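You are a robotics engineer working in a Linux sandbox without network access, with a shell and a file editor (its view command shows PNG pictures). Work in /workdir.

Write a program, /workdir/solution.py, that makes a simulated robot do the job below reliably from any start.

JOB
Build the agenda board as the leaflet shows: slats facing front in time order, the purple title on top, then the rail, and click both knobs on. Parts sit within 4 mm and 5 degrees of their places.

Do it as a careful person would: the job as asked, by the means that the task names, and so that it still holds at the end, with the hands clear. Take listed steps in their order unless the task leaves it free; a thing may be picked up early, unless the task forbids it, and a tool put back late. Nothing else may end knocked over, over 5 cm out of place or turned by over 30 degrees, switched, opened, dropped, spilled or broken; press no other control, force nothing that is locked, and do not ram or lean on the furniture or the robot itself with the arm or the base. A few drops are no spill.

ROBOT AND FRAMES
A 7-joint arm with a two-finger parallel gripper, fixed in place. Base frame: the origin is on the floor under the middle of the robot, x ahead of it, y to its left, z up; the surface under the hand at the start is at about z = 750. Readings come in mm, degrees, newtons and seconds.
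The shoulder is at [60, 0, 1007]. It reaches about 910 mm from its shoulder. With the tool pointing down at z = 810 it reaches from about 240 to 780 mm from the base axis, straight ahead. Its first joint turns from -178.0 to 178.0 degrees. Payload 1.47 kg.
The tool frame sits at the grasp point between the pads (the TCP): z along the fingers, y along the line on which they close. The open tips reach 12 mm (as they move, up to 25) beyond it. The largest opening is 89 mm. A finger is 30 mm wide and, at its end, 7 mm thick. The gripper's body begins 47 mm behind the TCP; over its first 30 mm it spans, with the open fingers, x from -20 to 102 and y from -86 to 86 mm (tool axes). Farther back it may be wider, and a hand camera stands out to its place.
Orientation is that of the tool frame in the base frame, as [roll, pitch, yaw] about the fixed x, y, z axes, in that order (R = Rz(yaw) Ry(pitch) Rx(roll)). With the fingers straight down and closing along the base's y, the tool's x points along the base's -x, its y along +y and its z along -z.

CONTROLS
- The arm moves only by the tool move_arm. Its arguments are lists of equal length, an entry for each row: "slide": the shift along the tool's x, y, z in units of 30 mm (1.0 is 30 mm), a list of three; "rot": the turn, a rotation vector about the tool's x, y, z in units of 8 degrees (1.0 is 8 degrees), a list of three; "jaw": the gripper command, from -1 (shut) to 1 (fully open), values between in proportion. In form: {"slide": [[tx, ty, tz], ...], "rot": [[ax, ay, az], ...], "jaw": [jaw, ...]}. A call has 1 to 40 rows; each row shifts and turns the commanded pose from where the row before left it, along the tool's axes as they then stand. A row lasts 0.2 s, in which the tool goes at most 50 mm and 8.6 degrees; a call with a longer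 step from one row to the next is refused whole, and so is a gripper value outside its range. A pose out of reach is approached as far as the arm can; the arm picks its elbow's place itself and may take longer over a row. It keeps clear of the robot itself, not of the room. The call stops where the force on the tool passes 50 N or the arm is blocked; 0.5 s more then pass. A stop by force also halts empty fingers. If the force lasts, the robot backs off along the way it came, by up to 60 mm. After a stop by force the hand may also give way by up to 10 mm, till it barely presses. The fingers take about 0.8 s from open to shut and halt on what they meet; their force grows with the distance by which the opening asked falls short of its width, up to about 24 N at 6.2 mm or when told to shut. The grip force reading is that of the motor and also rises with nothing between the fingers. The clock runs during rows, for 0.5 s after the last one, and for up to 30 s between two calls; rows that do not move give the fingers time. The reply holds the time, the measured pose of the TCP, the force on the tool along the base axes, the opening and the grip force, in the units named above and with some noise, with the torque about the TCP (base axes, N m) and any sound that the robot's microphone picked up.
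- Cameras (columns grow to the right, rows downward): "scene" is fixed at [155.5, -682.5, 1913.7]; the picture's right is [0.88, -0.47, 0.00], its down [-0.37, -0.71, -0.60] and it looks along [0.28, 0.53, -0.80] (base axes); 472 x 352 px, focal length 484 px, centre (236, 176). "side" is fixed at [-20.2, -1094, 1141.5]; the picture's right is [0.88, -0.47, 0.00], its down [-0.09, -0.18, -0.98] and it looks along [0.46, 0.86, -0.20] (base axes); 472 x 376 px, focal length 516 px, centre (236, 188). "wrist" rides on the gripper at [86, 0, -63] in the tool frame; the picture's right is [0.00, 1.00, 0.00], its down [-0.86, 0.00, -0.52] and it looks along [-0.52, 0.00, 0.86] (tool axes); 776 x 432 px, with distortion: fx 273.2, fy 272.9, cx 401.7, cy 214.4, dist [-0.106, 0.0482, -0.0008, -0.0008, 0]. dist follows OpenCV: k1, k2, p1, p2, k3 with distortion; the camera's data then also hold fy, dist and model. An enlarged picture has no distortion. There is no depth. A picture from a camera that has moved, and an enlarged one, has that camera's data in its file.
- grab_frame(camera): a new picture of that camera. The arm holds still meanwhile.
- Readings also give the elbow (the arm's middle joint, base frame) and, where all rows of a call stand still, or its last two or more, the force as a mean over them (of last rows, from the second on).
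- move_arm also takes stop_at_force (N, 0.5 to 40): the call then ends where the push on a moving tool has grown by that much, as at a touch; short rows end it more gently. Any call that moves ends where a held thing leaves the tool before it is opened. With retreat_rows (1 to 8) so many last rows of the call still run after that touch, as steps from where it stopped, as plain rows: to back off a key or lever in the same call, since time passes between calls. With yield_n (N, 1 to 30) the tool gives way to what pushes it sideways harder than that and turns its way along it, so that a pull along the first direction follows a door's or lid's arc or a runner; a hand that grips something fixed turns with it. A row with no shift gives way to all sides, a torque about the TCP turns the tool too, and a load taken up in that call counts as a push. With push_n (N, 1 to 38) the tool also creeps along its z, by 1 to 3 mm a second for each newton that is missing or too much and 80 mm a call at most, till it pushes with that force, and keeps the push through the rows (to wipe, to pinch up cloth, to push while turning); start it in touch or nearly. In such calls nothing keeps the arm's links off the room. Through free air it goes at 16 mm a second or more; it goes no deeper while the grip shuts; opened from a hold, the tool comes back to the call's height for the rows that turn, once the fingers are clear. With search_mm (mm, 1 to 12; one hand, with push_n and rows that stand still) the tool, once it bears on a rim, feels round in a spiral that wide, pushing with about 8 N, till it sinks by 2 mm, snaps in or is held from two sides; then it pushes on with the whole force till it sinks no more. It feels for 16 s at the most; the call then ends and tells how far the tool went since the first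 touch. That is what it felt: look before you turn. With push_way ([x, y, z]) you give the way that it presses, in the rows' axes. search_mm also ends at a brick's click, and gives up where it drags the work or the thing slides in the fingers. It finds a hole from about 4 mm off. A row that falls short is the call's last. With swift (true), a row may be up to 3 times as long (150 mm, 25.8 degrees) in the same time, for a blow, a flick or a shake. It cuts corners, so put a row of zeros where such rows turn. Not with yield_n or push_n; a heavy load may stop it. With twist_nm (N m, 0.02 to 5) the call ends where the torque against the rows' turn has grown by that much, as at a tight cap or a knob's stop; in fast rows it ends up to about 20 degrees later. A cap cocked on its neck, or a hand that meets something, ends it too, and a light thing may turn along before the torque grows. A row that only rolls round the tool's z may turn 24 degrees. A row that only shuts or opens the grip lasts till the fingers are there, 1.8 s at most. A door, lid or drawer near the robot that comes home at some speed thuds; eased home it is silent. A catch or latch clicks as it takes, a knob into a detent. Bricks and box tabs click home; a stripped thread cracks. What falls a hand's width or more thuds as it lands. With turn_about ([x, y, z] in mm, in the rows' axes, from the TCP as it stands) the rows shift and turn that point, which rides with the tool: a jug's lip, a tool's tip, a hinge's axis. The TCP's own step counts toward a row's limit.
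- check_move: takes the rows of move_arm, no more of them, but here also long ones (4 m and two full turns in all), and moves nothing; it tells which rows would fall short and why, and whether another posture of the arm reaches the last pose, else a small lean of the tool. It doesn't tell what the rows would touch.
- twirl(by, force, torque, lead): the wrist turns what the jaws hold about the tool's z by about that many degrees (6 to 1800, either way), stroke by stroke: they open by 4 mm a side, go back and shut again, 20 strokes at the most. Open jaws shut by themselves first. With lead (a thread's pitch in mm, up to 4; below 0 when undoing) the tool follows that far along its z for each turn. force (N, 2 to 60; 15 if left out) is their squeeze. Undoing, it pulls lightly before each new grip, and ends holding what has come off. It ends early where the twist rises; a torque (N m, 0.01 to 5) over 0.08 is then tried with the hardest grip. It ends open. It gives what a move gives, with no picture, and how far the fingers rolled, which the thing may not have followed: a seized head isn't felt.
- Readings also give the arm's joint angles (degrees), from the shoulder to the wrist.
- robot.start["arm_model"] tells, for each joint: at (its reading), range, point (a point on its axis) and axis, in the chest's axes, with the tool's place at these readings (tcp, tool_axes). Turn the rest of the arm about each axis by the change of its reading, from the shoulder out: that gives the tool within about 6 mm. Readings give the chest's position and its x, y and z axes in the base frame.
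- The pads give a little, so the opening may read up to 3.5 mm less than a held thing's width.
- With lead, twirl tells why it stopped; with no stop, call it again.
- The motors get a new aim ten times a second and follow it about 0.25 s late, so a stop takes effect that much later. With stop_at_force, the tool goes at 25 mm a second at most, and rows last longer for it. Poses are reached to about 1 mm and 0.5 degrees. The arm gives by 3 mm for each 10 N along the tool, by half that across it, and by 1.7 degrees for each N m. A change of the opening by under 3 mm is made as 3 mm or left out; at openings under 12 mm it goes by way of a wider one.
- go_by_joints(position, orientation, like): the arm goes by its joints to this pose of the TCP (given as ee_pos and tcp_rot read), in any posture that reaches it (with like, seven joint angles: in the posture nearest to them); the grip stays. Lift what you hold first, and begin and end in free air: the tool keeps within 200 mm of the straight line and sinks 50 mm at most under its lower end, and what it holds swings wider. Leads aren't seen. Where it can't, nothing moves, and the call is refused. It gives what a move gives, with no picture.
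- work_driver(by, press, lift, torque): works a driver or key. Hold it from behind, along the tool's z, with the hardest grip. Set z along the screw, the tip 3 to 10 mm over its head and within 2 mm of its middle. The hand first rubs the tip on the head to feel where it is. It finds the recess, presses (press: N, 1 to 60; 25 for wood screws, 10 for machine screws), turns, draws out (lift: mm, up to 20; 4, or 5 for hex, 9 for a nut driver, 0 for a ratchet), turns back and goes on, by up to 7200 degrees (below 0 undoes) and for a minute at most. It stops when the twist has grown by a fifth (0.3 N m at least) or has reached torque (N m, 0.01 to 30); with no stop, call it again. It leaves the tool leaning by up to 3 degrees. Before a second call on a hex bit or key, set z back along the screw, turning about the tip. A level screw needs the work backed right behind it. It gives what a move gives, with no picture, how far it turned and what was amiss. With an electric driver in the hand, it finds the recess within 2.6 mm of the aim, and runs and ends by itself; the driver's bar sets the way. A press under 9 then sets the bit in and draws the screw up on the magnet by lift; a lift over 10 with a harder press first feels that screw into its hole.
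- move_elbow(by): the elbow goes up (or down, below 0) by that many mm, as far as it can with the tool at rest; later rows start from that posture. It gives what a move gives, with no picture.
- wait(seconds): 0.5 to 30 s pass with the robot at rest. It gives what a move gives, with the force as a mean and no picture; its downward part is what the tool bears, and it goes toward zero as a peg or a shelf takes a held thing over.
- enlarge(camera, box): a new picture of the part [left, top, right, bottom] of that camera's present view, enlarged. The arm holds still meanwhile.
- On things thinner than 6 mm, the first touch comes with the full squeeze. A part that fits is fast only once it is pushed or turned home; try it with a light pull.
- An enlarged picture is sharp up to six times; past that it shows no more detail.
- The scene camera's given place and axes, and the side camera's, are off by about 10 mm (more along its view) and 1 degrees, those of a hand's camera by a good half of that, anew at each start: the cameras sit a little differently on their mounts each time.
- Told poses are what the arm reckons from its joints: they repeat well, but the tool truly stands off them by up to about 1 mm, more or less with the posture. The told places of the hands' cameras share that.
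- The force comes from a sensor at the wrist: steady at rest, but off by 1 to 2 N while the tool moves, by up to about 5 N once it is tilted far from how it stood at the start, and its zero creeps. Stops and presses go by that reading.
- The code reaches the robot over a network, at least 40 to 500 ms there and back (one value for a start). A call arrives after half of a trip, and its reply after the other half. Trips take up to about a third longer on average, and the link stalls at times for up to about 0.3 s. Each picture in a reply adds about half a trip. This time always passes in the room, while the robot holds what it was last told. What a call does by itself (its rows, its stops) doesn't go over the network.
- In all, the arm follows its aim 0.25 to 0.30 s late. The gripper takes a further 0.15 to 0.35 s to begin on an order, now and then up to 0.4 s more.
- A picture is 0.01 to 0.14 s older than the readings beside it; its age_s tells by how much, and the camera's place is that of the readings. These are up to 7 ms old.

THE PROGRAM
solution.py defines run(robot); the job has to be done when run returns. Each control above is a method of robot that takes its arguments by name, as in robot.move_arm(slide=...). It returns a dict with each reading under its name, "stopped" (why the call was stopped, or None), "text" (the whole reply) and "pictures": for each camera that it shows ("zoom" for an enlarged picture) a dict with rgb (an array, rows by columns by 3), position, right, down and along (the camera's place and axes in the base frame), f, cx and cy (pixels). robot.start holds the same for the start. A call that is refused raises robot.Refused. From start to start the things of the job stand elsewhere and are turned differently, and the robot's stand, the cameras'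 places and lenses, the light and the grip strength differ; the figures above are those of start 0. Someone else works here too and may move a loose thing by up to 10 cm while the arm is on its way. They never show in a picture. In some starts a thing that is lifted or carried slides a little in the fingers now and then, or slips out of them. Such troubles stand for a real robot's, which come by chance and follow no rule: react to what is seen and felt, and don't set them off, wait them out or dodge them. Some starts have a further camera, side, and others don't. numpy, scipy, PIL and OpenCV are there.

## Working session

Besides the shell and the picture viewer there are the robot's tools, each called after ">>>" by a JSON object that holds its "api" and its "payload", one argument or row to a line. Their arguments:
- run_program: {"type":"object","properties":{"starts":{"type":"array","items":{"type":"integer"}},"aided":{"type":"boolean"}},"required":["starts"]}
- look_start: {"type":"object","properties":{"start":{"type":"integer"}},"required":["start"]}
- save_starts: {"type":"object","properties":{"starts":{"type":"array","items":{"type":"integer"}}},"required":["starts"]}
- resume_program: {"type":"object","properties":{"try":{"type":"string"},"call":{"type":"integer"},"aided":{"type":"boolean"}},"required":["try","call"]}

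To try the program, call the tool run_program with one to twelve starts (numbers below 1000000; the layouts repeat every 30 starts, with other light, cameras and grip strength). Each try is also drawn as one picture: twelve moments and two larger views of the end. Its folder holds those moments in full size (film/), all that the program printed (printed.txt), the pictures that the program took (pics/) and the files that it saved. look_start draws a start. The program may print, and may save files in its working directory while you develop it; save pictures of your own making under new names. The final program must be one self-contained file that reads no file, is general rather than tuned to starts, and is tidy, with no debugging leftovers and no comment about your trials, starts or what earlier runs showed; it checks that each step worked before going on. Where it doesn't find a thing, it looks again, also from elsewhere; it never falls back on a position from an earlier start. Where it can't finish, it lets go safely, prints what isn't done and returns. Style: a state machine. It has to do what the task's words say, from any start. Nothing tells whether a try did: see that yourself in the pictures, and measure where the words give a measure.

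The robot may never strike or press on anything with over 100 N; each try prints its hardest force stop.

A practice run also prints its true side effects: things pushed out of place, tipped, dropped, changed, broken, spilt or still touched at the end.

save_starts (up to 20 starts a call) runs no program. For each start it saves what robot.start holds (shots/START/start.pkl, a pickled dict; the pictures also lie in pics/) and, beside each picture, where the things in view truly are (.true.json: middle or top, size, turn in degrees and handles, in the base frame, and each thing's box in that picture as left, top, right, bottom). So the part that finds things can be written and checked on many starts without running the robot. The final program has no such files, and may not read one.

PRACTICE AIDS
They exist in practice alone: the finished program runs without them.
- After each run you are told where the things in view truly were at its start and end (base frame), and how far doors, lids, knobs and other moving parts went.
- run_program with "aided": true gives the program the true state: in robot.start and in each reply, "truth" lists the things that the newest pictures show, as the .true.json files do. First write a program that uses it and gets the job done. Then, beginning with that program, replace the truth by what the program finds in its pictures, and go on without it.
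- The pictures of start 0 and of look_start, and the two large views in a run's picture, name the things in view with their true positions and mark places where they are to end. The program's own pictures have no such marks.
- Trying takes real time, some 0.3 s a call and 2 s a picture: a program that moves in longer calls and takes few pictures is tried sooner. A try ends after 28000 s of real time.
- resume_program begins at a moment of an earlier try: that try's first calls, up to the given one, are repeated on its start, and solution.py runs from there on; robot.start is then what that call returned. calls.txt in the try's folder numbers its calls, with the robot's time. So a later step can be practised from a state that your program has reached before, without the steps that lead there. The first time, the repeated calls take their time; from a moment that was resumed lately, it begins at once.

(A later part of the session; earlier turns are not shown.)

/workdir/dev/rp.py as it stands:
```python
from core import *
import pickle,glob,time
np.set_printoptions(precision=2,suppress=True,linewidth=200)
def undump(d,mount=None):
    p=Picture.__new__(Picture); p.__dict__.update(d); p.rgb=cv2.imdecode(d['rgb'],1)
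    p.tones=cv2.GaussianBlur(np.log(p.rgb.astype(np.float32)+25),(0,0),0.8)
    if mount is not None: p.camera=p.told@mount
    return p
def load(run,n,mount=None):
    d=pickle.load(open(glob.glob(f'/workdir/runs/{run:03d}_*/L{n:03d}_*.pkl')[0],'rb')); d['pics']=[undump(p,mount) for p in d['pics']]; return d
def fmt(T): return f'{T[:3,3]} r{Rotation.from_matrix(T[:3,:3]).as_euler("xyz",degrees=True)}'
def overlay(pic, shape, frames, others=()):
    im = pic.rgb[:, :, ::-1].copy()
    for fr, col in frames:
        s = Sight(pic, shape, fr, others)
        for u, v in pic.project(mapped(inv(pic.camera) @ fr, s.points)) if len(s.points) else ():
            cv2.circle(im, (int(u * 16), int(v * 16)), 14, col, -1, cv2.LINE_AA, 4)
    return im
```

```bash
cd /workdir; sed -n 330,640p src/g_builder.py
```

```text
        def fit(guess, span, sigma):
            return locate(pictures, kind.shape, guess, span, sigma, others, pivot, self.tones_of(name))

        forward, sink, tip = kind.play
        snug = (1.2, 1.2, 0, 0, min(tip, 1.2), 0), (1, 1, forward / 10, 0.2, tip / 6, 0.3)
        at, support = fit(expected, *snug)
        unmoved = difference(at @ inv(expected) @ pivot, pivot)[0] < 1.9
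        if support < 0.8 or not unmoved:
            slack = (forward, 1.2, sink, 0, tip, 0), (forward / 2, 1, 8, 0.2, tip / 2, 0.3)
            rival = max(fit(expected, *slack), fit(arm.tool @ inv(self.move.grasp.frame), *snug),
                        key=lambda result: result[1])
            if rival[1] > support + 0.12 * unmoved:
                at, support = rival
        if support < 0.45:
            raise Trouble(f"the {name} doesn't show in the hand")
        self.held = inv(arm.tool) @ at
        return pictures[0]

    def barely_held(self):
        """Whether the part has slid so far that the fingers have little left of it."""
        grip = self.move.grasp
        return (grip.stance @ (inv(self.held) - grip.frame))[2, 3] > max(grip.hover - 23, 4)

    def slipped_out(self):
        return self.held is not None and self.arm.width < self.move.grasp.width / 2 - 1

    def underside(self):
        return mapped(self.arm.tool @ self.held, self.kind.shape.corners)[:, 2].min()

    def keep_height(self, underside):
        """Rises by as much as the held part has sunk below that height."""
        sunk = underside - self.underside()
        if sunk > 3:
            self.arm.rise_to(self.arm.aim[2, 3] + sunk)

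    # Finding the things

    def survey(self):
        """Takes wide pictures of the whole table, from other places each time."""
        pictures = []
        self.arm.set_opening(FULL_OPENING)
        for x, y in SURVEY_EYES[self.surveys % len(SURVEY_EYES)]:
            view = self.view(np.array([x, y, SURVEY_HEIGHT]), np.array([x + 110.0, y, TABLE]))
            if not (self.surveys or pictures):
                self.arm.unfold(view)
            self.travel(view)
            pictures.append(self.arm.wide_picture())
        self.plan_view = Survey(pictures, self.built(self.plinth))
        self.table_edge = max(self.plan_view.edge, self.table_edge if self.surveys else 0.0)
        self.surveys += 1
        if not self.plinth_seen:
            return State.STUDY
        self.spot_parts()
        return State.FIND

    def spotted(self, look, z, *patch):
        """The best few patches of that look that the arm can get to."""
        return [at for at in self.plan_view.spot(look, TABLE + z, *patch)
                if norm(at[:2, 3]) < FARTHEST][:3 + (look == "black")]

    def usual_leads(self, name):
        """Poses of the part as it is laid out, beside the plinth."""
        if name == "post":
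            leads = [block @ level(yaw=turn) @ level(-BLOCK_SOCKET_X, 0, HOLDER_FLOOR)
                     for block in self.spotted("wood", 30, 110, 60, 6, 12) for turn in (0, 180)]
        elif name == "rail":
            leads = [raised(at, REST_HEIGHT) for at in self.spotted("metal", 22, 248, 22, 5, 10)]
        elif name == "knob":
            leads = self.spotted("black", 15, 17, 17, 12, 14)
        else:
            leads = [raised(at, HOLDER_FLOOR) @ level(yaw=180 * (at[:2, 1] @ at[:2, 3] < 0))
                     for at in self.spotted(name, 27, 200, 6, 9, 10)]
        return [at for at in leads if not self.over_plinth(at)]

    def stray_leads(self, name):
        """Poses in which the part may have come to rest after a fall."""
        near = self.left_at.get(name, self.plinth)
        if name == "post":
            leads = [*self.spotted("metal", POST_HEIGHT, 12, 12, 12, 14, near),
                     *[at @ LYING_POSTS[0] for at in self.spotted("metal", 20, 200, 20, 5, 10, near)]]
        elif name == "rail":
            leads = [raised(at, REST_HEIGHT) for at in self.spotted("metal", 14, 248, 22, 8, 10, near)]
        elif name == "knob":
            leads = self.spotted("black", 15, 17, 17, 12, 14, near)
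        else:
            leads = [*[raised(at, 17) for at in self.spotted(name, 18, 200, 14, 22, 10, near)],
                     raised(self.plinth, POST_TOP)]
        return [at for at in leads if difference(at, near)[0] < 600]

    def spot_parts(self):
        """Takes leads for the parts that are still needed from the newest survey."""
        for name in filter(self.needed, KINDS):
            known = [self.left_at[name]] if name in self.left_at else []
            strays = self.stray_leads(name) if name in self.astray else []
            self.leads[name] = known + self.loose[name] + strays + self.usual_leads(name)
            self.loose[name] = []

    def circle_plinth(self, guess):
        """Pictures from all sides with the plinth's pose in each, as far as they show it. The
        places differ from one survey to the next."""
        pictures, sightings = [], []
        for side, turn in STUDY_VIEWS:
            eye = mapped(guess @ level(yaw=25 * (self.surveys - 1)), (*side, EYE_HEIGHT + 10 - TABLE))
            view = self.view(eye, guess[:3, 3], turn)
            self.travel(view)
            if self.untwist():
                self.travel(view)
            span, spin = (28, 4) if sightings else (42, 20)
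            picture = self.arm.close_picture(mapped(guess, PLINTH.corners), span + 7)
            fits = [(guess, 0.0)]
            for spans in ((span, span, 16, 0, 0, spin), (10, 10, 24, 0, 0, 2)):
                fits.append(locate([picture], PLINTH, fits[-1][0], spans, (20, 20, 12, 1, 1, 12),
                                   self.built(guess), tones=self.tones_of("dark")))
            at, support = max(fits, key=lambda fit: fit[1])
            if support < 0.6:
                break
            pictures, sightings = pictures + [picture], sightings + [at]
            guess = mean_level(sightings)
        return pictures, sightings

    def study(self):
        """Measures the plinth and calibrates the camera."""
        begun = self.steps[0].done
        for guess in [self.plinth] * begun + self.spotted("dark", 22, 270, 110, 6, 14):
            pictures, sightings = self.circle_plinth(guess)
            if len(pictures) == len(STUDY_VIEWS):
                mount, plinth, support = calibrate(pictures, sightings, self.built(sightings[0]))
                if support > 0.7:
                    break
        else:
            raise Trouble("the plinth was not found")
        self.arm.mount = mount
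        for picture in pictures + self.plan_view.pictures:
            picture.camera = picture.told @ mount
        if not begun:
            self.steps = leaflet_steps(plinth)
        elif plinth[:3, 0] @ self.plinth[:3, 0] < 0:
            plinth = plinth @ level(yaw=180)
        self.plinth, self.plinth_seen = plinth, True
        self.plan_view = Survey(self.plan_view.pictures, self.built(self.plinth))
        self.spot_parts()
        return State.FIND

    def orient(self):
        """Tells the board's front by the lettering on the plinth, now that no post can hide it."""
        ways = [self.plinth, self.plinth @ level(yaw=180)]
        pictures = [self.look_at(PLINTH, way, 12, bearing(-way[:3, 1]), 2.6) for way in ways]
        scores = [lettering(pictures, way, PLINTH_FACE, 0.12) for way in ways]
        if np.ptp(scores) < 0.8:
            raise Trouble("the plinth's front doesn't show")
        self.plinth, self.front_known = ways[np.argmax(scores)], True
        self.steps[len(POST_SEATS):] = leaflet_steps(self.plinth)[len(POST_SEATS):]
        return State.FIND

    def find(self):
        """Measures the next part; of the posts both, since either may go first."""
        self.untwist()
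        if self.kind is SLATS and not self.front_known:
            return State.ORIENT
        if self.kind is RAILS:
            self.measure_spread()
        name = self.step.name
        leads, loose = self.leads[name], self.loose[name]
        used = [self.plinth @ step.seat for step in self.steps if step.done and step.name == name]
        while leads and len(loose) < (self.needed(name) if name == "post" else 1):
            at = self.search(leads[0]) if name in self.astray else self.examine(leads[0])
            leads.pop(0)
            if at is not None and all(difference(at, other)[0] > 15 for other in loose + used):
                if self.kind is not KNOBS and self.offset(at) < 6:
                    return self.next_step()
                loose.append(at)
        if not loose:
            if self.troubled is State.FIND:
                self.astray.add(name)
            raise Trouble(f"the {name} was not found")
        return State.PLAN

    # Moving a part

    def placing(self, grip, besides=None):
        """The part's pose in its place that suits the grasp best, and the strain there."""
        return easiest(self.kind, grip, self.seat, self.step.rise, self.obstacles(besides=besides))

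    def prospects(self, besides=None):
        """Each grasp with the cost of bringing the part into its place from it, the cheapest
        first, and with whether that is done without grasping anew."""
        kind = self.kind
        costs = [self.placing(grip, besides)[1] for grip in kind.grasps]
        detour = REGRASP_COST + min(grip.cost + cost for grip, cost in zip(kind.grasps, costs))
        return sorted(((grip.cost + min(cost, detour), grip, cost < detour) for grip, cost
                       in itertools.zip_longest(kind.grasps + kind.fetching, costs, fillvalue=np.inf)),
                      key=lambda prospect: prospect[0])

    def clutter_around(self, at):
        """Boxes for what stands around the step's part, unless a holder gives it room."""
        if self.kind is not KNOBS and self.step.name not in self.astray:
            return NOTHING
        view = Survey([*self.plan_view.pictures, self.arm.wide_picture()], self.built(self.plinth))
        return view.clutter(mapped(at, self.kind.shape.points[::3]))

    def best_move(self, at, prospects, clutter=NOTHING, least=np.inf):
        """The least cost of taking the step's part from that pose, and the move; None for the
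        move if none costs less than `least`."""
        kind, obstacles, best = self.kind, self.obstacles(besides=at), None
        for onward, grip, direct in prospects:
            if onward + 0.5 < least:
                source, cost = easiest(kind, grip, grip.tipped(at), kind.lift, obstacles, clutter,
                                       self.failures)
                if onward + cost < least:
                    least = onward + cost
                    best = Move(grip, source @ inv(grip.tipped(UPRIGHT)), direct, clutter)
        return least, best

    def plan(self):
        """Chooses the part and the grasp, and whether it has to be grasped anew on the way. A
        fallen part is drawn into the open if no grasp gets at it, or after two have failed."""
        _, self.move = min((self.best_move(at, self.prospects(at), self.clutter_around(at))
                            for at in self.loose[self.step.name]), key=lambda option: option[0])
        if self.move is None or (abs(self.move.source[2, 2]) < 0.7 and len(self.failures) % 3 == 2):
            return State.DRAG
        return State.PICK

    def touches(self, at, obstacles):
        """Tool poses with the shut fingertips as deep as they may get on the part's top, each with
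        a cost for being off its middle or across it."""
        shape, centre = self.kind.shape, self.kind.shape.centre(at)
        top = raised(centre, max(shape.heights(at)[1] - 6, TABLE) - centre[2, 3])
        length = (shape.high - shape.low).max()
        spots = [(0, 0, 0), (0.35 * length, 0, 0), (-0.35 * length, 0, 0)]
        if self.kind is SLATS:
            spots += [(0, 5, 0), (0, -5, 0)]
        for spot, turn, tilt in itertools.product(spots, range(0, 360, 30), (-20, 5, 25, 45)):
            tool = aimed((0, 0, 0), bearing(centre[:3, 0]) + turn, tilt)
            touch = pose(mapped(top, spot) - lowest_tip(tool)) @ tool
            if strain(touch[None], 0, obstacles) < np.inf:
                yield norm(spot) / 70 + abs(toward(turn)[1]), touch

    def best_drag(self, at):
        """The tool pose that touches the part, and the shift after which it is best grasped. What
        lies on a holder is drawn lengthwise from its middle if it can be, so that it neither
        catches nor tips. A rail that stands on its edge is drawn crosswise, so that it falls flat."""
        shape, prospects, clutter = self.kind.shape, self.prospects(at), self.clutter_around(at)
        obstacles, centre, bottom = self.obstacles(besides=at), shape.centre(at), shape.heights(at)[0]
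        touches, propped = list(self.touches(at, obstacles)), bottom > TABLE + 4
        care, turns, after = 60.0 if propped else 1.0, range(0, 360, 30), at
        if self.kind is RAILS and at[2, 2] < 0.7:
            turns, after = (60, 90, 120, 240, 270, 300), raised(centre, bottom - centre[2, 3])
        best, least = (None, None), np.inf
        for distance, turn in itertools.product((65, 120, 40, 15), turns):
            way = np.array([pose(share * distance * centre[:3, :3] @ toward(turn))
                            for share in (0, 0.25, 0.5, 0.75, 1)])
            swept, end = way[1:, None] @ at @ shape.boxes, (way[-1] @ centre)[:3, 3]
            if gaps(swept, obstacles).min() < -2 or not (propped or self.plan_view.clearance(end[None]) > 5):
                continue
            cost = (3 * abs(np.log(distance / 65)) + care * abs(toward(turn)[1])
                    + repetition(way[-1] @ at, self.failures) + 5 - gaps(swept, clutter, 5.0).min())
            cost += self.best_move(way[-1] @ after, prospects, clutter, least - cost)[0]
            for awkward, touch in touches:
                if cost + care * awkward < least:
                    total = cost + care * awkward + strain(way @ touch, 0, obstacles, clutter)
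                    if total < least:
                        best, least = (touch, way[-1]), total
        return best

    def drag(self):
        """Draws a part into the open, with the shut fingertips on its top."""
        arm, name = self.arm, self.step.name
        at = self.loose[name][0] if self.move is None else self.move.source
        self.move, (touch, shift) = None, self.best_drag(at)
        self.failures.append(at if touch is None else shift @ at)
        if touch is None:
            raise Trouble(f"the {name} or its place is out of reach")
        arm.set_opening(0)
        self.travel(raised(touch, 36))
        self.clear_height = arm.aim[2, 3]
        if arm.slide(raised(touch, -14), step=3, stop_at_force=3):
            raise Trouble(f"the {name} is no longer there")
        arm.wipe(shift)
        arm.rise_to(self.clear_height)
        self.left_at[name], self.loose[name] = shift @ at, []
        self.astray.add(name)
        self.setbacks += 1
        return self.next_try(survey=True)

    def pick(self):
        """Makes sure from close by that the part is still there, grips it and lifts it."""
        arm, kind, name, move, grip = self.arm, self.kind, self.step.name, self.move, self.move.grasp
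        goal, hand = grip.tipped(move.source) @ grip.frame, [*HAND_BODY, *finger_boxes(grip.opening)]
        lift = max(headroom(goal @ hand, move.clutter, kind.lift),
                   headroom(move.source @ kind.shape.boxes, self.things(besides=move.source), kind.lift))
        arm.set_opening(grip.opening)
        if arm.elbow_drift > 20 and gaps(arm_boxes(goal[None]), self.things(), 60.0)[0] < 60:
            arm.unfold(arm.aim)
        self.travel(within_reach(withdrawn(goal, max(grip.hover, lift))), move.source @ kind.shape.boxes)
        self.clear_height = arm.aim[2, 3]
        source = self.measure(arm.close_picture(self.in_front(move.source), 10), move.source)
        if source is None:
            raise Trouble(f"the {name} is no longer there")
        move.source, goal = source, grip.tipped(source) @ grip.frame
        unhindered = arm.slide(withdrawn(goal, grip.hover - 2), goal, step=5, stop_at_force=4)
        if difference(arm.tool, goal)[0] > (7 if unhindered else 3):
            raise Trouble(f"the hand did not get to the {name}")
        if grip.feel and not arm.slide(raised(goal, -grip.feel), step=1.5, stop_at_force=3):
            arm.slide(raised(arm.aim, 1.5))
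        unladen = arm.load
        arm.set_opening(0)
        if not grip.width - 3.5 < arm.width < grip.width + 1.5:
            raise Trouble(f"the fingers missed the {name}")
        error = inv(arm.tool) @ goal
        self.held = pose(error[:3, 3] * (1, 0, 1), turn_of(error) * (0, 1, 0)) @ inv(grip.frame)
```

```bash
cd /workdir; sed -n 640,930p src/g_builder.py
```

```text
        self.held = pose(error[:3, 3] * (1, 0, 1), turn_of(error) * (0, 1, 0)) @ inv(grip.frame)
        self.loose[name] = [at for at in self.loose[name] if difference(at, source)[0] > 12]
        lifted = arm.slide(raised(arm.aim, lift), step=5, stop_at_force=12)
        if not (lifted and arm.load - unladen < GREATEST_WEIGHT) and not self.slipped_out():
            self.lower(source, beyond=0)
            self.let_go(source)
            raise Trouble(f"the {name} did not come free")
        return State.GAUGE

    def gauge(self):
        """Looks at the part in the hand, and lifts it further if it has slid down."""
        if self.slipped_out():
            raise Trouble(f"the {self.step.name} slipped out")
        underside = self.underside()
        self.measure_held()
        self.keep_height(underside)
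        return State.CARRY if self.move.direct and not self.barely_held() else State.SET_DOWN

    def carry(self):
        """Takes the part to just above its place, a little aside so that the place shows."""
        move, grip = self.move, self.move.grasp
        if max(difference(inv(self.held), grip.frame)) > 4:
            grip = replace(grip, frame=inv(self.held))
        move.place, cost = self.placing(grip)
        if cost == np.inf:
            move.direct = False
            return State.SET_DOWN
        goal = raised(move.place, self.step.rise) @ inv(self.held)
        self.travel(self.beside(goal))
        self.clear_height = goal[2, 3]
        return State.INSERT

    def beside(self, goal):
        """The goal shifted by the first of the part's peeks for which there is room."""
        axes = level(yaw=heading_of(goal))[:3, :3]
        axes[:, 1] *= np.sign(axes[:, 1] @ (SHOULDER - goal[:3, 3]))
        for peek in self.kind.peeks:
            tools = pose(axes @ peek) @ goal[None]
            if spare_reach(tools) > 0 and gaps(body_boxes(tools, self.cargo), self.things())[0] > 20:
                break
        return within_reach(tools[0])

    def align(self):
        """Measures the held part and its place in one picture; returns the place."""
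        arm, place, underside = self.arm, self.move.place, self.underside()
        ahead = place[:3, 3] + 20 * toward(heading_of(arm.tool))
        post = min((self.plinth @ seat for seat in POST_SEATS), key=lambda at: norm(at[:2, 3] - ahead[:2]))
        points = mapped(post, box_corners((-12, 12), (-9, 9), (POST_HEIGHT, POST.high[2])))
        landmarks = [(POST, post, 5)]
        if self.kind is POSTS:
            points = mapped(place, box_corners((-30, 30), (-56, 56), (12,)))
            landmarks = [(PLINTH, self.plinth, 5)]
        elif self.kind is RAILS:
            midway = np.sign((inv(self.plinth) @ post)[0, 3]) * -self.spread / 2
            skew = np.degrees(self.spread[1] / (2 * HOLE_X))
            place = self.plinth @ level(*midway, 0, skew) @ inv(self.plinth) @ place
        elif self.kind is KNOBS:
            landmarks = [(RAIL, raised(self.plinth, POST_TOP), 5), (POST, post, 1.2)]
        picture = self.measure_held(points)
        if self.barely_held():
            raise Trouble(f"the {self.step.name} has slid in the fingers")
        middle, shift = points.mean(axis=0), np.eye(4)
        for shape, anchor, span in landmarks:
            others = [*arm.tool @ self.cargo,
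                      *shift @ (NOTHING if shape is PLINTH else self.things(besides=anchor))]
            at, support = locate([picture], shape, shift @ anchor, (span, span, 0, 0, 0, 0),
                                 (span, span, span / 7, 0.1, 0.1, span / 10), others, shift @ level(*middle))
            if support > 0.45:
                shift = pose(mapped(at @ inv(anchor), middle) - middle)
            elif shape is landmarks[0][0]:
                self.plinth_seen = self.troubled is not State.INSERT
                raise Trouble("the board doesn't show where it was")
        self.keep_height(underside)
        return shift @ place

    def insert(self):
        """Puts the part into its place."""
        place = self.align()
        seated = self.thread_slat(place) if self.kind is SLATS else self.feel_in(place)
        if not seated:
            raise Trouble(f"the {self.step.name} stopped short of its place")
        if self.kind is KNOBS:
            self.click()
        return State.RELEASE

    def approach(self, *goals):
        if not self.arm.slide(*goals, step=5, stop_at_force=4):
            raise Trouble(f"the {self.step.name} was stopped above its place")

    def feel_in(self, place):
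        """Lowers the part; if it stops on a rim, tries again a little to each side."""
        arm, above = self.arm, raised(place, self.step.rise - 5) @ inv(self.held)
        self.approach(raised(above, 5), above)
        arm.settle(above, self.held[:3, 3])
        above, aside = arm.aim, 2.2 if self.kind is KNOBS else 1.4
        for turn in (0, 180, 90, 270):
            if self.lower(place):
                return True
            if above[2, 3] - arm.tool[2, 3] > 11:
                return False
            arm.slide(above, pose(aside * toward(heading_of(above) + turn)) @ above, step=5)
        return self.lower(place)

    def thread_slat(self, place):
        """Dips the end below the camera into its groove, pushes it home there to make room,
        then lets the other end in and lowers the slat."""
        arm = self.arm
        side = np.sign(place[:3, 0] @ toward(heading_of(arm.tool)))
        corner = level(side * SLAT.high[0])
        mouth = raised(place, POST_TOP + TABLE - place[2, 3]) @ corner
        start, dipped, home, flat, threaded = [
            mouth @ level(side * forward, 0, height) @ pitched(side * pitch) @ inv(self.held @ corner)
            for forward, height, pitch in ((-3, 4, 8), (-3, -6, 8), (0, -6, 8), (0.7, -9, 0), (0, -13, 0))]

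        def glide(origin, *goals):
            return arm.slide(*arm.aim @ inv(origin) @ goals, step=2, stop_at_force=3.5)

        self.approach(start)
        arm.settle(start, (self.held @ corner)[:3, 3])
        if not glide(start, dipped):
            return False
        glide(dipped, home)
        return glide(home, flat, threaded) and self.lower(place)

    def lower(self, place, beyond=2.0):
        """Lowers the part until it rests; whether it has gone all the way down."""
        arm, seated = self.arm, (place @ inv(self.held))[2, 3]
        for force, allowed in ((5, 2.5), (9, 7)):
            arm.slide(raised(arm.aim, seated - arm.tool[2, 3] - beyond), step=5, stop_at_force=force)
            if self.slipped_out():
                raise Trouble(f"the {self.step.name} slipped out")
            if arm.tool[2, 3] - seated < allowed:
                return True
        return False

    def click(self):
        """Presses the knob home, harder if no click is heard."""
        arm = self.arm
        arm.sounds = ""
        for force in (19, 32):
            if arm.slide(raised(arm.aim, -force - 3), step=2, stop_at_force=force):
                arm.slide(raised(arm.aim, arm.tool[2, 3] - arm.aim[2, 3]), step=4)
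            if "snap" in arm.sounds:
                return
        raise Trouble("the knob did not click")

    def let_go(self, at, height=0.0):
        """Opens the fingers and takes them clear of the part, which is then thought to be at
        `at`, and up to that height at least."""
        arm, grip, name = self.arm, self.move.grasp, self.step.name
        arm.set_opening(grip.opening)
        self.held, self.left_at[name] = None, at
        self.leads[name].insert(0, at)
        arm.leave(max(height, arm.aim[2, 3] + grip.hover, self.kind.shape.heights(at)[1] + 38))

    def release(self):
        """Lets go, once a picture shows that the part has not tipped in the fingers."""
        arm = self.arm
        if self.kind in (POSTS, RAILS):
            self.measure_held(others=self.things())
            if (arm.tool @ self.held)[2, 2] < np.cos(np.radians(3.5 if self.kind is POSTS else 2.0)):
                raise Trouble(f"the {self.step.name} has tipped on its way in")
        self.let_go(self.move.place, arm.aim[2, 3] + self.step.rise)
        return State.CHECK

    def check(self):
        """Looks at the board from the front: the part has to show in its place. If the very
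        first one doesn't, the plinth is measured anew."""
        name = self.step.name
        sightings = (self.measure(self.look_at(self.kind.shape, self.seat, 15, self.front + turn), self.seat)
                     for turn in (0, 45, -45))
        at = next((at for at in sightings if at is not None), None)
        if at is None or (self.kind is not KNOBS and self.offset(at) > 4):
            self.astray.add(name)
            self.plinth_seen = self.steps[0].done
            raise Trouble(f"the {name} doesn't show in its place")
        self.leads[name].pop(0)
        return self.next_step()

    def next_step(self):
        self.left_at.pop(self.step.name, None)
        self.step.done = True
        self.setbacks, self.troubled, self.failures, self.neighbours = 0, None, [], NOTHING
        return State.FINISH if self.step is None else State.FIND

    # Grasping anew

    def table_places(self, stance):
        """Poses of the held part in that stance on bare spots of the table, each with a cost."""
        grounds = np.array([level(x, y, TABLE, yaw) for x in range(380, 621, 40)
                            for y in range(-360, 361, 40) for yaw in range(0, 360, 30)])
        cube = box_corners((-1, 1), (-1, 1), (-1, 1))
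        points = mapped(stance, np.vstack([self.kind.shape.points[::12],
                                           *[mapped(part, cube) for part in inv(self.held) @ HAND_BODY]]))
        outlines = np.array([mapped(ground, points[points[:, 2] < 45]) for ground in grounds])
        return [(200 / room + difference(ground, self.plinth)[0] / 300, ground @ stance)
                for ground, room in zip(grounds, self.plan_view.clearance(outlines).min(axis=1)) if room > 25]

    def best_resting_place(self):
        """The place from which the held part is best grasped anew: on the table, or for a slat
        flat on the posts' tops, where the fingers get at its faces."""
        kind, held_by = self.kind, replace(self.move.grasp, frame=inv(self.held))
        obstacles, prospects = self.obstacles(), self.prospects()
        groups = [(self.table_places(stance), [prospect for prospect in prospects
                                               if np.allclose(prospect[1].stance, stance)])
                  for stance in np.unique([held_by.onto, held_by.stance], axis=0)]
        if kind is SLATS:
            groups.append(([(8.0, self.plinth @ level(0, 0, POST_TOP, yaw) @ stance)
                            for yaw in (0, 180) for stance in FLAT_SLATS], prospects))
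        best, least = None, np.inf
        for places, onward in sorted(groups, key=lambda group: group[1][0][0]):
            for cost, place in sorted(places, key=lambda option: option[0]):
                if cost + onward[0][0] + 2.5 > least:
                    break
                grip = replace(held_by, stance=place)
                place, strained = easiest(kind, grip, place, kind.lift + 15, obstacles)
                if strained < np.inf:
                    further, move = self.best_move(place, onward, least=least - cost - strained)
                    if move is not None:
                        best, least = place, cost + strained + further
        if best is None:
            raise Trouble(f"there is no place to lay the {self.step.name} down")
        return best

    def set_down(self):
        """Lays the part down to grasp it anew, or puts it back if it is still over where it was."""
        arm, place = self.arm, self.move.source
        beside_board = self.offset(place) > 60
        still_there = norm((arm.tool @ self.held - place)[:2, 3]) < 8 and (
            self.move.direct or self.barely_held())
        if not (beside_board and still_there):
            if not (beside_board and self.kind is RAILS):
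                place = self.best_resting_place()
            self.travel(raised(place, self.kind.lift + 15) @ inv(self.held))
            with contextlib.suppress(Trouble):
                self.gauge()
        self.clear_height = arm.aim[2, 3]
        self.approach(raised(place, self.kind.lift) @ inv(self.held))
        if not self.lower(place, beyond=8):
            raise Trouble(f"the {self.step.name} can't be set down there")
        self.let_go(place)
        self.setbacks += 1
        return self.next_try()

    # When something goes wrong

    def next_try(self, survey=False):
        if self.setbacks > PATIENCE:
            return State.FINISH
        name = self.step.name
        if survey or not (self.plinth_seen and self.leads[name] + self.loose[name]):
            return State.SURVEY
        self.leads[name][:0], self.loose[name] = self.loose[name], []
        return State.FIND

    def recover(self):
        """Draws the hand back and takes the step up again where that makes sense."""
        arm, move = self.arm, self.move
        if self.slipped_out():
            at_board = self.troubled in (State.INSERT, State.RELEASE)
            below = raised(arm.tool @ self.held, TABLE - self.underside())
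            self.astray.add(self.step.name)
            self.let_go(move.place if at_board else below, self.clear_height)
            return State.CHECK if at_board and self.kind is not KNOBS else self.next_try(survey=True)
        if self.troubled in (State.PICK, State.GAUGE):
            self.failures.append(move.grasp.tipped(move.source) @ move.grasp.frame)
        if self.held is None:
            arm.set_opening(max(arm.opening, 0 if move is None else move.grasp.opening))
            arm.leave(self.clear_height)
            return self.next_try()
        arm.rise_to(self.clear_height)
        hopeless = self.troubled is State.GAUGE or arm.flipped or not self.plinth_seen
        return State.SET_DOWN if hopeless or self.setbacks % 3 == 0 else State.GAUGE

    def finish(self):
        """Leaves the hand empty and clear, and tells what is not done."""
        arm, missing = self.arm, [step.name for step in self.steps if not step.done]
        print("Not done: " + ", ".join(missing) if missing else "The agenda board is built.")
        with contextlib.suppress(arm.robot.Refused):
            if self.held is not None:
                arm.slide(raised(arm.aim, TABLE - self.underside()), step=5, stop_at_force=5)
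                self.let_go(arm.tool @ self.held)
            arm.rise_to(TABLE + POST_TOP + 80)
        return State.DONE


def run(robot):
    Builder(robot).run()
```

```bash
cd /workdir; cat dev/wrap.py; cat dev/build.sh; ls runs | tail -15; cat runs/042_start154/printed.txt; cd dev; timeout 60 python3 sm.py 042_start154 "rail" 200 | tail -80
```

```text
# ======================= dev instrumentation =======================
import pickle as _pk, time as _time, traceback as _tb
np.set_printoptions(precision=2, suppress=True, linewidth=200)
_LOG = open('log.txt', 'w', buffering=1)
_N = dict(call=0, loc=0, pic=0, t=0.0, t0=_time.time())
def log(*a): print(*a, file=_LOG)
def _fmt(T): return f'{T[:3,3]} r{Rotation.from_matrix(T[:3,:3]).as_euler("xyz",degrees=True)}'
_SH = {id(v): k for k, v in globals().items() if isinstance(v, Shape)}
def overlay(pic, shape, frames, others=()):
    im = pic.rgb[:, :, ::-1].copy()
    for fr, col in frames:
        s = Sight(pic, shape, fr, others)
        for u, v in pic.project(mapped(inv(pic.camera) @ fr, s.points)) if len(s.points) else ():
            cv2.circle(im, (int(u * 16), int(v * 16)), 14, col, -1, cv2.LINE_AA, 4)
    return im
def _dump(pic):
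    d = dict(pic.__dict__); d.pop('tones'); d['rgb'] = cv2.imencode('.png', pic.rgb)[1]; return d
_locate = locate
def locate(pictures, shape, guess, span, sigma, others=(), pivot=None, tones=None):
    t = _time.time(); at, sup = _locate(pictures, shape, guess, span, sigma, others, pivot, tones)
    _N['loc'] += 1; n = f"L{_N['loc']:03d}_{_SH.get(id(shape))}"
    P = pivot if pivot is not None else guess @ pose(shape.middle); d = inv(P) @ at @ inv(guess) @ P
    log(f'  {n} sup {sup:.2f} d {d[:3,3]} r {turn_of(d)} at {_fmt(at)} {_time.time()-t:.1f}s')
    cv2.imwrite(n + '.jpg', overlay(pictures[0], shape, [(guess, (0, 0, 255)), (at, (0, 255, 0))], others))
    _pk.dump(dict(pics=[_dump(p) for p in pictures], shape=_SH.get(id(shape)), guess=guess, span=span, sigma=sigma, others=others, pivot=pivot,
                  tones=tones is not None, name=_B.step.name if _B.step else None, white=_B.plan_view.colour, at=at, sup=sup), open(n + '.pkl', 'wb'))
    return at, sup
_calibrate = calibrate
def calibrate(*a):
    r = _calibrate(*a); log('  calib', r[0][:3, 3], turn_of(r[0]), _fmt(r[1]), round(r[2], 2)); return r
_con = Sight.contrast
def _con2(*a):
    r = _con(*a); log('  contrast', round(float(r), 2)); return r
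Sight.contrast = _con2
_pc = print_contrast
def print_contrast(*a):
    r = _pc(*a); log('  print', round(float(r), 3)); return r
_spot = Survey.spot
def _spot2(self, *a, **k):
    t = _time.time(); r = _spot(self, *a, **k); log('  spot', a[0], ' '.join(f'({p[0,3]:.0f},{p[1,3]:.0f},{bearing(p[:3,0]):.0f})' for p in r[:5]), f'{_time.time()-t:.1f}s'); return r
Survey.spot = _spot2
_route = plan_route
def plan_route(*a, **k):
    t = _time.time(); r = _route(*a, **k)
    log('  route', None if r is None else [l[-1][:3, 3].round() for l in r], f'{_time.time()-t:.1f}s'); return r
class _Proxy:
    def __init__(s, r): s._r = r; s.start = r.start; s.Refused = r.Refused
    def __getattr__(s, n):
        f = getattr(s._r, n)
        def g(**k):
            r = f(**k); _N['call'] += 1
            for ln in r['text'].split('\n'):
                if 'leant' in ln or 'out of reach' in ln: log('   ?? text', ln[:150])
            if 'ee_pos' in r:
                _N['t'] = r['time']
                log(f"   #{_N['call']} {r['time']} {n[:4]}{len(k.get('slide',()))} {k.get('stop_at_force','')} {r['ee_pos']} {r['tcp_rot']} F{r['contact_force']} w{r['width']} j{[round(j) for j in r['joint angles']]} e{[round(j) for j in r['elbow']]} {r.get('heard','')} {(r['stopped'] or '')[:70]}")
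            else:
                p = list(r['pictures'].values())[0]; log(f"   #{_N['call']} {n} {k.get('box','')} {p['rgb'].shape} f{p['f']}")
            for t in (r.get('truth') or ()) if _N.get('truth', 1) else ():
                key = (t['name'], tuple(t['centre']), t.get('yaw'), t.get('tilt'))
                if key not in _SEEN and any(w in t['name'] for w in ('slat', 'post', 'rail', 'knob', 'plinth')): _SEEN.add(key); log('     truth', *key)
            return r
        return g
_SEEN = set()
for _s in State:
    if hasattr(Builder, _s.name.lower()):
        def _w(f, nm):
            def g(self):
                log(f"== {nm} {self.step.name if self.step else ''} call {_N['call']} real {_time.time()-_N['t0']:.0f}")
                try: r = f(self)
                except Trouble as e: log('!! TROUBLE', nm, e); raise
                if nm == 'SURVEY': _pk.dump([_dump(p) for p in self.plan_view.pictures], open(f'survey{self.surveys}.pkl', 'wb'))
                if nm == 'STUDY': _pk.dump((self.arm.mount, self.plinth, self.plan_view.colour), open('study.pkl', 'wb'))
                if nm == 'PLAN' and self.move: log('  grasp', _fmt(self.move.grasp.frame), 'lean', self.move.grasp.lean, 'direct', self.move.direct)
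                return r
            return g
        setattr(Builder, _s.name.lower(), _w(getattr(Builder, _s.name.lower()), _s.name))
def run(robot):
    global _B
    _B = Builder(_Proxy(robot))
    try: _B.run()
    except Exception: log(_tb.format_exc()); print(_tb.format_exc()[-600:])
    log('END real', round(_time.time() - _N['t0']), 'sim', _N['t'])
#!/bin/bash
cd /workdir; cat src/*.py > dev/core.py
if [ "$1" = final ]; then cp dev/core.py solution.py; elif [ "$1" != core ]; then (cat dev/core.py dev/wrap.py; for f in "$@"; do cat dev/$f.py; done) > solution.py; fi
039_start141
040_start141
041_start141
042_start141
042_start150
042_start151
042_start152
042_start153
042_start154
042_start155
042_start156
042_start157
042_start158
042_start159
042_start160
PICK: the knob is no longer there
FIND: the knob was not found
FIND: the knob was not found
FIND: the knob was not found
DRAG: the knob or its place is out of reach
FIND: the knob was not found
FIND: the knob was not found
FIND: the knob was not found
DRAG: the knob or its place is out of reach
DRAG: the knob or its place is out of reach
FIND: the knob was not found
FIND: the knob was not found
FIND: the knob was not found
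Not done: knob
 find L080=0.99@585,166,750 t0 pick gaug carr inse rele chec find L093=0.77@768,-296,750 t0 pick !the knob is no longer there!
 find L097=0.36@859,-300,750 t0 !the knob was not found! surv
 find L098=0.83@761,-183,750 t0 pick gaug carr inse rele chec
 find !the knob was not found! surv find L109=0.38@785,-367,750 t0 !the knob was not found!
 surv find L154=1.00@585,166,750 t0 drag !the knob or its place is out of re!
 find L203=1.00@586,166,750 t0 !the knob was not found! surv find L543=1.00@585,166,749 t0 !the knob was not found!
 surv find L805=1.00@586,167,750 t0 !the knob was not found! surv
 find L1145=1.00@586,167,751 t0 drag !the knob or its place is out of re!
 find L1235=1.00@586,166,750 t0 drag !the knob or its place is out of re!
 find L1282=1.00@586,166,749 t0 !the knob was not found! surv
 find L1661=1.00@585,166,749 t0 !the knob was not found! surv
 find L1889=1.00@691,93,761 t82 !the knob was not found! fini
```

```bash
cd /workdir; grep -v '^   #' runs/042_start154/log.txt | awk '/== FIND knob/{f=1} f' | grep -v '^  L[0-9]*_KNOB sup 0\.[0-5]' | cut -c1-200 | head -90; ls runs/042_start154 | grep -v '^L' 
```

```text
== FIND knob call 270 real 467
  route [array([ 656., -248., 1037.])] 0.0s
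  L093_KNOB sup 0.77 d [-1.2  -0.76 -0.08] r [-0.   -0.01  0.  ] at [ 767.8  -295.76  749.92] r[-0.   -0.01  0.  ] 0.5s
== PLAN knob call 272 real 470
  grasp [ 0.    0.   31.12] r[180. -20.   0.] lean 0.0 direct True
== PICK knob call 273 real 475
  route [array([ 768., -296.,  826.])] 0.0s
!! TROUBLE PICK the knob is no longer there
== RECOVER knob call 276 real 479
== FIND knob call 276 real 479
  route [array([ 654., -248., 1037.])] 0.0s
  route [array([ 556., -300., 1037.])] 0.0s
  route [array([ 725., -239., 1037.])] 0.0s
!! TROUBLE FIND the knob was not found
== RECOVER knob call 283 real 487
== SURVEY knob call 283 real 487
  route [array([ 522., -305., 1163.])] 0.0s
  route [array([ 357.,   26., 1162.])] 0.0s
  route [array([ 523.,  371., 1164.])] 0.1s
  spot black (853,-310,0) (763,-187,0) (877,-307,0) (769,-580,0) (799,-520,0) 1.2s
== FIND knob call 289 real 497
  route [array([ 657., -126., 1038.])] 0.0s
  L098_KNOB sup 0.83 d [-1.81  3.66 -0.05] r [0. 0. 0.] at [ 761.19 -183.34  749.95] r[0. 0. 0.] 0.5s
== PLAN knob call 291 real 501
  grasp [ 0.    0.   31.12] r[180. -20.   0.] lean 0.0 direct True
== PICK knob call 292 real 509
  route [array([ 761., -183.,  826.])] 0.0s
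  L099_KNOB sup 0.86 d [ 0.23 -1.33 -0.55] r [-0.01 -0.07  0.  ] at [ 761.44 -184.68  749.4 ] r[-0.01 -0.07  0.  ] 0.4s
== GAUGE knob call 298 real 518
  L100_KNOB sup 0.62 d [-0.   0.9  0. ] r [ 0.04 -0.   -0.01] at [ 761.13 -185.74  794.2 ] r[ 0.11 -0.07  0.02] 0.5s
  L101_KNOB sup 0.83 d [ 0.    1.01 -0.82] r [0.04 0.   0.  ] at [ 761.13 -185.86  795.02] r[ 0.1  -0.07  0.01] 0.5s
  L102_KNOB sup 0.64 d [-0.43  0.79  0.  ] r [ 0.05  0.   -0.  ] at [ 761.07 -185.76  793.97] r[ 0.07 -0.1   0.07] 0.5s
== CARRY knob call 299 real 521
  route [array([ 667.,  155., 1063.]), array([ 667.,  155., 1013.])] 0.2s
== INSERT knob call 301 real 524
  L103_KNOB sup 0.83 d [ 0.03 -0.1   0.  ] r [ 0.01 -0.    0.  ] at [666.24 153.08 981.66] r[-0.13 -0.05 -8.65] 0.3s
  L104_RAIL sup 0.85 d [ 0.23  0.16 -0.19] r [-0.   -0.   -0.18] at [585.9  166.9  955.38] r[  0.     0.   170.94] 0.5s
  L105_POST sup 0.74 d [-0.22 -0.34  0.  ] r [ 0. -0. -0.] at [690.36 149.87 757.38] r[  0.     0.   171.12] 0.2s
== RELEASE knob call 305 real 533
== CHECK knob call 307 real 535
  route [array([ 657.,  190., 1072.])] 0.0s
  L106_PLINTH sup 1.00 d [ 0.5  -0.76  0.21] r [ 0.    0.03 -0.08] at [585.25 167.24 750.28] r[  0.     0.03 171.04] 0.1s
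  L107_KNOB sup 0.91 d [ 1.48  1.19 -0.14] r [ 0.01 -0.02 -0.  ] at [695.25 147.78 963.44] r[  0.02   0.01 171.12] 0.2s
== FIND knob call 313 real 539
!! TROUBLE FIND the knob was not found
== RECOVER knob call 313 real 539
== SURVEY knob call 313 real 539
  route [array([ 578.,  -92., 1162.])] 0.0s
  route [array([ 345., -267., 1164.])] 0.0s
  route [array([ 579.,  204., 1163.])] 0.0s
  route [array([ 302.,  376., 1166.])] 0.0s
   ?? text out of reach, approached as far as the arm can: row 1
  spot black (865,-313,0) (664,-367,0) (703,98,0) (853,-292,0) (775,-373,0) 1.4s
== FIND knob call 322 real 552
  route [array([ 547., -333., 1038.])] 0.0s
  route [array([ 656., -347., 1038.])] 0.0s
!! TROUBLE FIND the knob was not found
== RECOVER knob call 326 real 557
== SURVEY knob call 326 real 557
  route [array([ 430., -189., 1163.])] 0.0s
  route [array([ 432.,  263., 1164.])] 0.0s
  spot black (703,95,0) (454,143,0) (661,-364,0) (712,119,0) (610,104,0) 0.4s
  spot black (661,-364,0) (703,95,0) (451,143,0) (841,-280,0) (658,-448,0) 0.0s
== FIND knob call 330 real 562
  route [array([ 694.,   55., 1072.])] 0.0s
  L110_PLINTH sup 0.98 d [ 0.19 -1.06 -0.08] r [ 0.   -0.04 -0.1 ] at [585.57 167.49 749.99] r[  0.    -0.04 171.02] 0.1s
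  route [array([ 664., -111., 1063.])] 0.0s
  L111_PLINTH sup 0.89 d [-0.11 -1.43  0.37] r [-0.04  0.03 -0.06] at [585.95 167.82 750.45] r[ -0.04   0.03 171.06] 0.1s
  L115_KNOB sup 0.62 d [-0.05  0.02  0.2 ] r [0. 0. 0.] at [705.16 103.76 750.41] r[0. 0. 0.] 0.3s
  L117_KNOB sup 0.64 d [ 1.17 -0.45 -0.37] r [0. 0. 0.] at [703.58 102.67 775.25] r[180.   0. 180.] 0.3s
  L119_KNOB sup 0.61 d [1.32 2.49 0.58] r [-0.    0.    0.05] at [694.25 109.72 763.23] r[  0.    82.   -11.49] 0.4s
  L121_KNOB sup 0.68 d [-1.46  2.49 -0.97] r [-0.    0.    3.37] at [700.24  94.49 760.5 ] r[ 0.   82.   68.66] 0.3s
  L122_KNOB sup 0.62 d [ 9.18 -1.67 -0.32] r [ -0.     0.   -20.55] at [699.69  92.66 760.58] r[-0.   82.   59.45] 1.2s
  L131_KNOB sup 0.60 d [-0.22 -0.22 -0.64] r [ 0.   -0.   -0.11] at [711.95 113.89 757.79] r[   0.     82.   -123.59] 0.6s
  L136_KNOB sup 0.89 d [9.73 6.7  0.03] r [ 0.   -0.    2.81] at [688.85 104.36 775.34] r[-180.     35.   -177.19] 0.3s
  L137_KNOB sup 0.94 d [0.14 0.93 0.01] r [-0.   -0.    0.23] at [687.92 104.43 775.35] r[-180.     35.   -176.96] 0.1s
  L139_KNOB sup 0.61 d [ 0.47 -0.3  -1.  ] r [-0.   -0.    0.65] at [696.55  95.67 772.55] r[ 180.     35.   -142.03] 0.3s
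  L140_KNOB sup 0.72 d [  0.03 -12.67  -0.01] r [ 0.   -0.   -1.61] at [703.67 100.18 775.3 ] r[-180.     35.   -101.61] 0.4s
  L141_KNOB sup 0.75 d [ 0.03 -0.07 -0.12] r [ 0.   -0.   -0.15] at [703.64 100.26 775.18] r[-180.     35.   -101.76] 0.3s
  L142_KNOB sup 0.72 d [-8.36 -7.87  0.14] r [-0.   -0.   -7.34] at [709.18  99.11 775.45] r[-180.     35.    -67.34] 0.4s
  L143_KNOB sup 0.70 d [-0.01 -0.05 -0.03] r [-0.    0.   -0.36] at [709.13  99.14 775.42] r[180.   35.  -67.7] 0.2s
  L144_KNOB sup 0.89 d [-6.7  -9.78  0.02] r [ 0.   -0.   -0.67] at [703.08 102.01 775.34] r[180.    35.   -20.67] 0.6s
  L145_KNOB sup 0.94 d [ 0.15 -0.7   0.  ] r [ 0.   -0.   -0.76] at [702.34 102.02 775.34] r[180.    35.   -21.43] 0.2s
  L151_KNOB sup 0.71 d [2.98 0.67 1.5 ] r [0.   0.   1.81] at [707.1  115.45 776.55] r[180.  35.  93.] 0.3s
  L153_KNOB sup 0.61 d [ 2.5  -2.07 -0.79] r [-0.    0.   -0.67] at [700.89 107.19 773.27] r[-180.   35.  128.] 0.4s
  route [array([ 355.,  302., 1072.])] 0.0s
  L154_PLINTH sup 1.00 d [ 0.8   0.84 -0.32] r [-0.02 -0.01  0.03] at [584.69 165.72 749.75] r[ -0.02  -0.01 171.15] 0.2s
  route [array([ 311.,  -50., 1040.])] 0.0s
  L155_PLINTH sup 1.00 d [-0.24  0.45  0.68] r [-0.02 -0.01 -0.01] at [585.78 165.95 750.75] r[ -0.02  -0.01 171.11] 0.2s
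  L156_KNOB sup 0.63 d [-0.14 -0.42  1.38] r [0. 0. 0.] at [453.86 142.58 751.38] r[0. 0. 0.] 0.8s
calls.txt
film
film.png
log.txt
pics
printed.txt
solution.py
study.pkl
survey1.pkl
survey2.pkl
survey3.pkl
survey4.pkl
survey5.pkl
survey6.pkl
survey7.pkl
survey8.pkl
survey9.pkl
```

```bash
cd /workdir; grep -n 'L09[4-7]\|L10[89]' runs/042_start154/log.txt; cd dev; cat ov.py | head -30; timeout 60 python3 ov.py 042_start154:95 042_start154:97 042_start154:137 042_start154:145
```

```text
566:  L094_KNOB sup 0.00 d [-0.  0.  0.] r [-0.  0. -0.] at [ 767.8  -295.76  749.92] r[  0.    -0.01 -45.  ] 0.4s
574:  L095_KNOB sup 0.00 d [-0. -0.  0.] r [-0. -0. -0.] at [ 767.8  -295.76  749.92] r[-0.   -0.01  0.  ] 0.1s
578:  L096_KNOB sup 0.34 d [ 16.53 -10.42  -0.  ] r [-0.  0.  0.] at [ 677.53 -374.42  750.  ] r[-0.  0. -0.] 0.2s
582:  L097_KNOB sup 0.36 d [ 18.48 -19.68   0.01] r [ 0. -0.  0.] at [ 859.48 -299.68  750.01] r[ 0. -0. -0.] 0.2s
666:  L108_KNOB sup 0.34 d [12.98 -2.92  0.01] r [-0.    0.01  0.  ] at [ 676.97 -369.92  750.01] r[-0.    0.01 -0.  ] 0.4s
670:  L109_KNOB sup 0.38 d [9.51 5.72 0.03] r [0. 0. 0.] at [ 784.51 -367.28  750.03] r[0. 0. 0.] 0.2s
1821:  L1080_KNOB sup 0.32 d [7.81 5.79 1.54] r [-0.   -0.    9.77] at [ 770.6  -377.18  762.43] r[-0.   82.   89.77] 0.3s
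1822:  L1081_KNOB sup 0.39 d [-0.92 -2.63  0.07] r [ 0.    0.   -2.41] at [ 772.68 -378.1   762.5 ] r[-0.   82.   87.36] 0.2s
1823:  L1082_KNOB sup 0.44 d [0.02 0.01 0.01] r [-0.  0. -0.] at [ 772.68 -378.08  762.51] r[-0.   82.   87.36] 0.1s
1824:  L1083_KNOB sup 0.34 d [-0.01 -0.    0.  ] r [-0.  0. -0.] at [ 772.68 -378.1   762.5 ] r[-0.   82.   87.36] 0.1s
1825:  L1084_KNOB sup 0.31 d [ 9.59 -1.67  2.13] r [ -0.    -0.   -19.69] at [ 773.95 -376.52  763.02] r[  0.    82.   100.31] 0.3s
1826:  L1085_KNOB sup 0.32 d [0.44 0.22 0.64] r [ 0.   -0.   -0.55] at [ 773.54 -376.15  763.67] r[-0.   82.   99.76] 0.2s
1827:  L1086_KNOB sup 0.32 d [-0.06 -0.23  0.  ] r [-0.  0.  0.] at [ 773.78 -376.17  763.67] r[-0.   82.   99.76] 0.1s
1828:  L1087_KNOB sup 0.29 d [0.1  0.   0.03] r [-0.  0.  0.] at [ 773.52 -376.06  763.69] r[-0.   82.   99.76] 0.1s
1829:  L1088_KNOB sup 0.28 d [10.   -7.37 -0.13] r [-0.    0.    7.53] at [ 780.7  -365.43  760.76] r[ -0.    82.   167.53] 0.3s
1830:  L1089_KNOB sup 0.27 d [ 0.01  0.01 -0.05] r [-0.   -0.    0.08] at [ 780.69 -365.43  760.72] r[  0.    82.   167.61] 0.2s
1831:  L1090_KNOB sup 0.31 d [-0.02 -0.   -0.01] r [ 0. -0. -0.] at [ 780.71 -365.43  760.71] r[  0.    82.   167.61] 0.1s
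1832:  L1091_KNOB sup 0.23 d [ 0.02 -0.01 -0.01] r [ 0. -0. -0.] at [ 780.67 -365.41  760.71] r[  0.    82.   167.61] 0.1s
1833:  L1092_KNOB sup 0.27 d [11.29  0.08  1.39] r [ 0.    0.   10.65] at [ 775.5  -370.37  762.28] r[   0.     82.   -149.35] 0.4s
1834:  L1093_KNOB sup 0.30 d [-0.09 -0.37  0.33] r [-0.   -0.   -0.47] at [ 775.44 -370.1   762.62] r[  -0.     82.   -149.82] 0.2s
1835:  L1094_KNOB sup 0.32 d [-0.03 -0.08 -0.01] r [ 0.  0. -0.] at [ 775.43 -370.01  762.6 ] r[  -0.     82.   -149.82] 0.1s
1836:  L1095_KNOB sup 0.29 d [0.   0.01 0.01] r [ 0.  0. -0.] at [ 775.44 -370.1   762.62] r[  -0.     82.   -149.82] 0.1s
1837:  L1096_KNOB sup 0.28 d [-1.41 -6.44  0.48] r [-0.    0.   17.67] at [ 772.88 -355.98  761.38] r[  -0.     82.   -102.33] 0.4s
1838:  L1097_KNOB sup 0.35 d [ 2.64 -0.91  2.09] r [-0.   -0.    2.42] at [ 770.89 -358.26  763.46] r[  0.    82.   -99.91] 0.2s
1839:  L1098_KNOB sup 0.34 d [ 0.06  0.03 -0.01] r [ 0. -0. -0.] at [ 770.91 -358.32  763.45] r[ -0.    82.   -99.91] 0.1s
1840:  L1099_KNOB sup 0.37 d [-0.03 -0.01  0.01] r [ 0. -0. -0.] at [ 770.89 -358.23  763.47] r[ -0.    82.   -99.91] 0.1s
# overlays of all pictures of given locate records: ov.py run:Lnnn ...
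from rp import *
import core,sys
ims=[]
for a in sys.argv[1:]:
    r,n=a.split(':'); f=glob.glob(f'/workdir/runs/{r}/L{int(n):03d}_*.pkl')[0]; d=pickle.load(open(f,'rb')); sh=getattr(core,d['shape'])
    for p in map(undump,d['pics']):
        im=overlay(p,sh,[(d['guess'],(0,0,255)),(d['at'],(0,255,0))],d['others'])
        cv2.putText(im,a+" %.2f"%d["sup"],(4,14),0,.5,(0,255,255)); ims.append(cv2.resize(im,(776,436)))
n=2 if len(ims)<=6 else 3
if n==3: ims=[cv2.resize(i,(517,290),interpolation=cv2.INTER_AREA) for i in ims]
while len(ims)%n: ims.append(ims[0]*0)
cv2.imwrite('../tmp/a.png',np.vstack([np.hstack(ims[i:i+n]) for i in range(0,len(ims),n)]))
```

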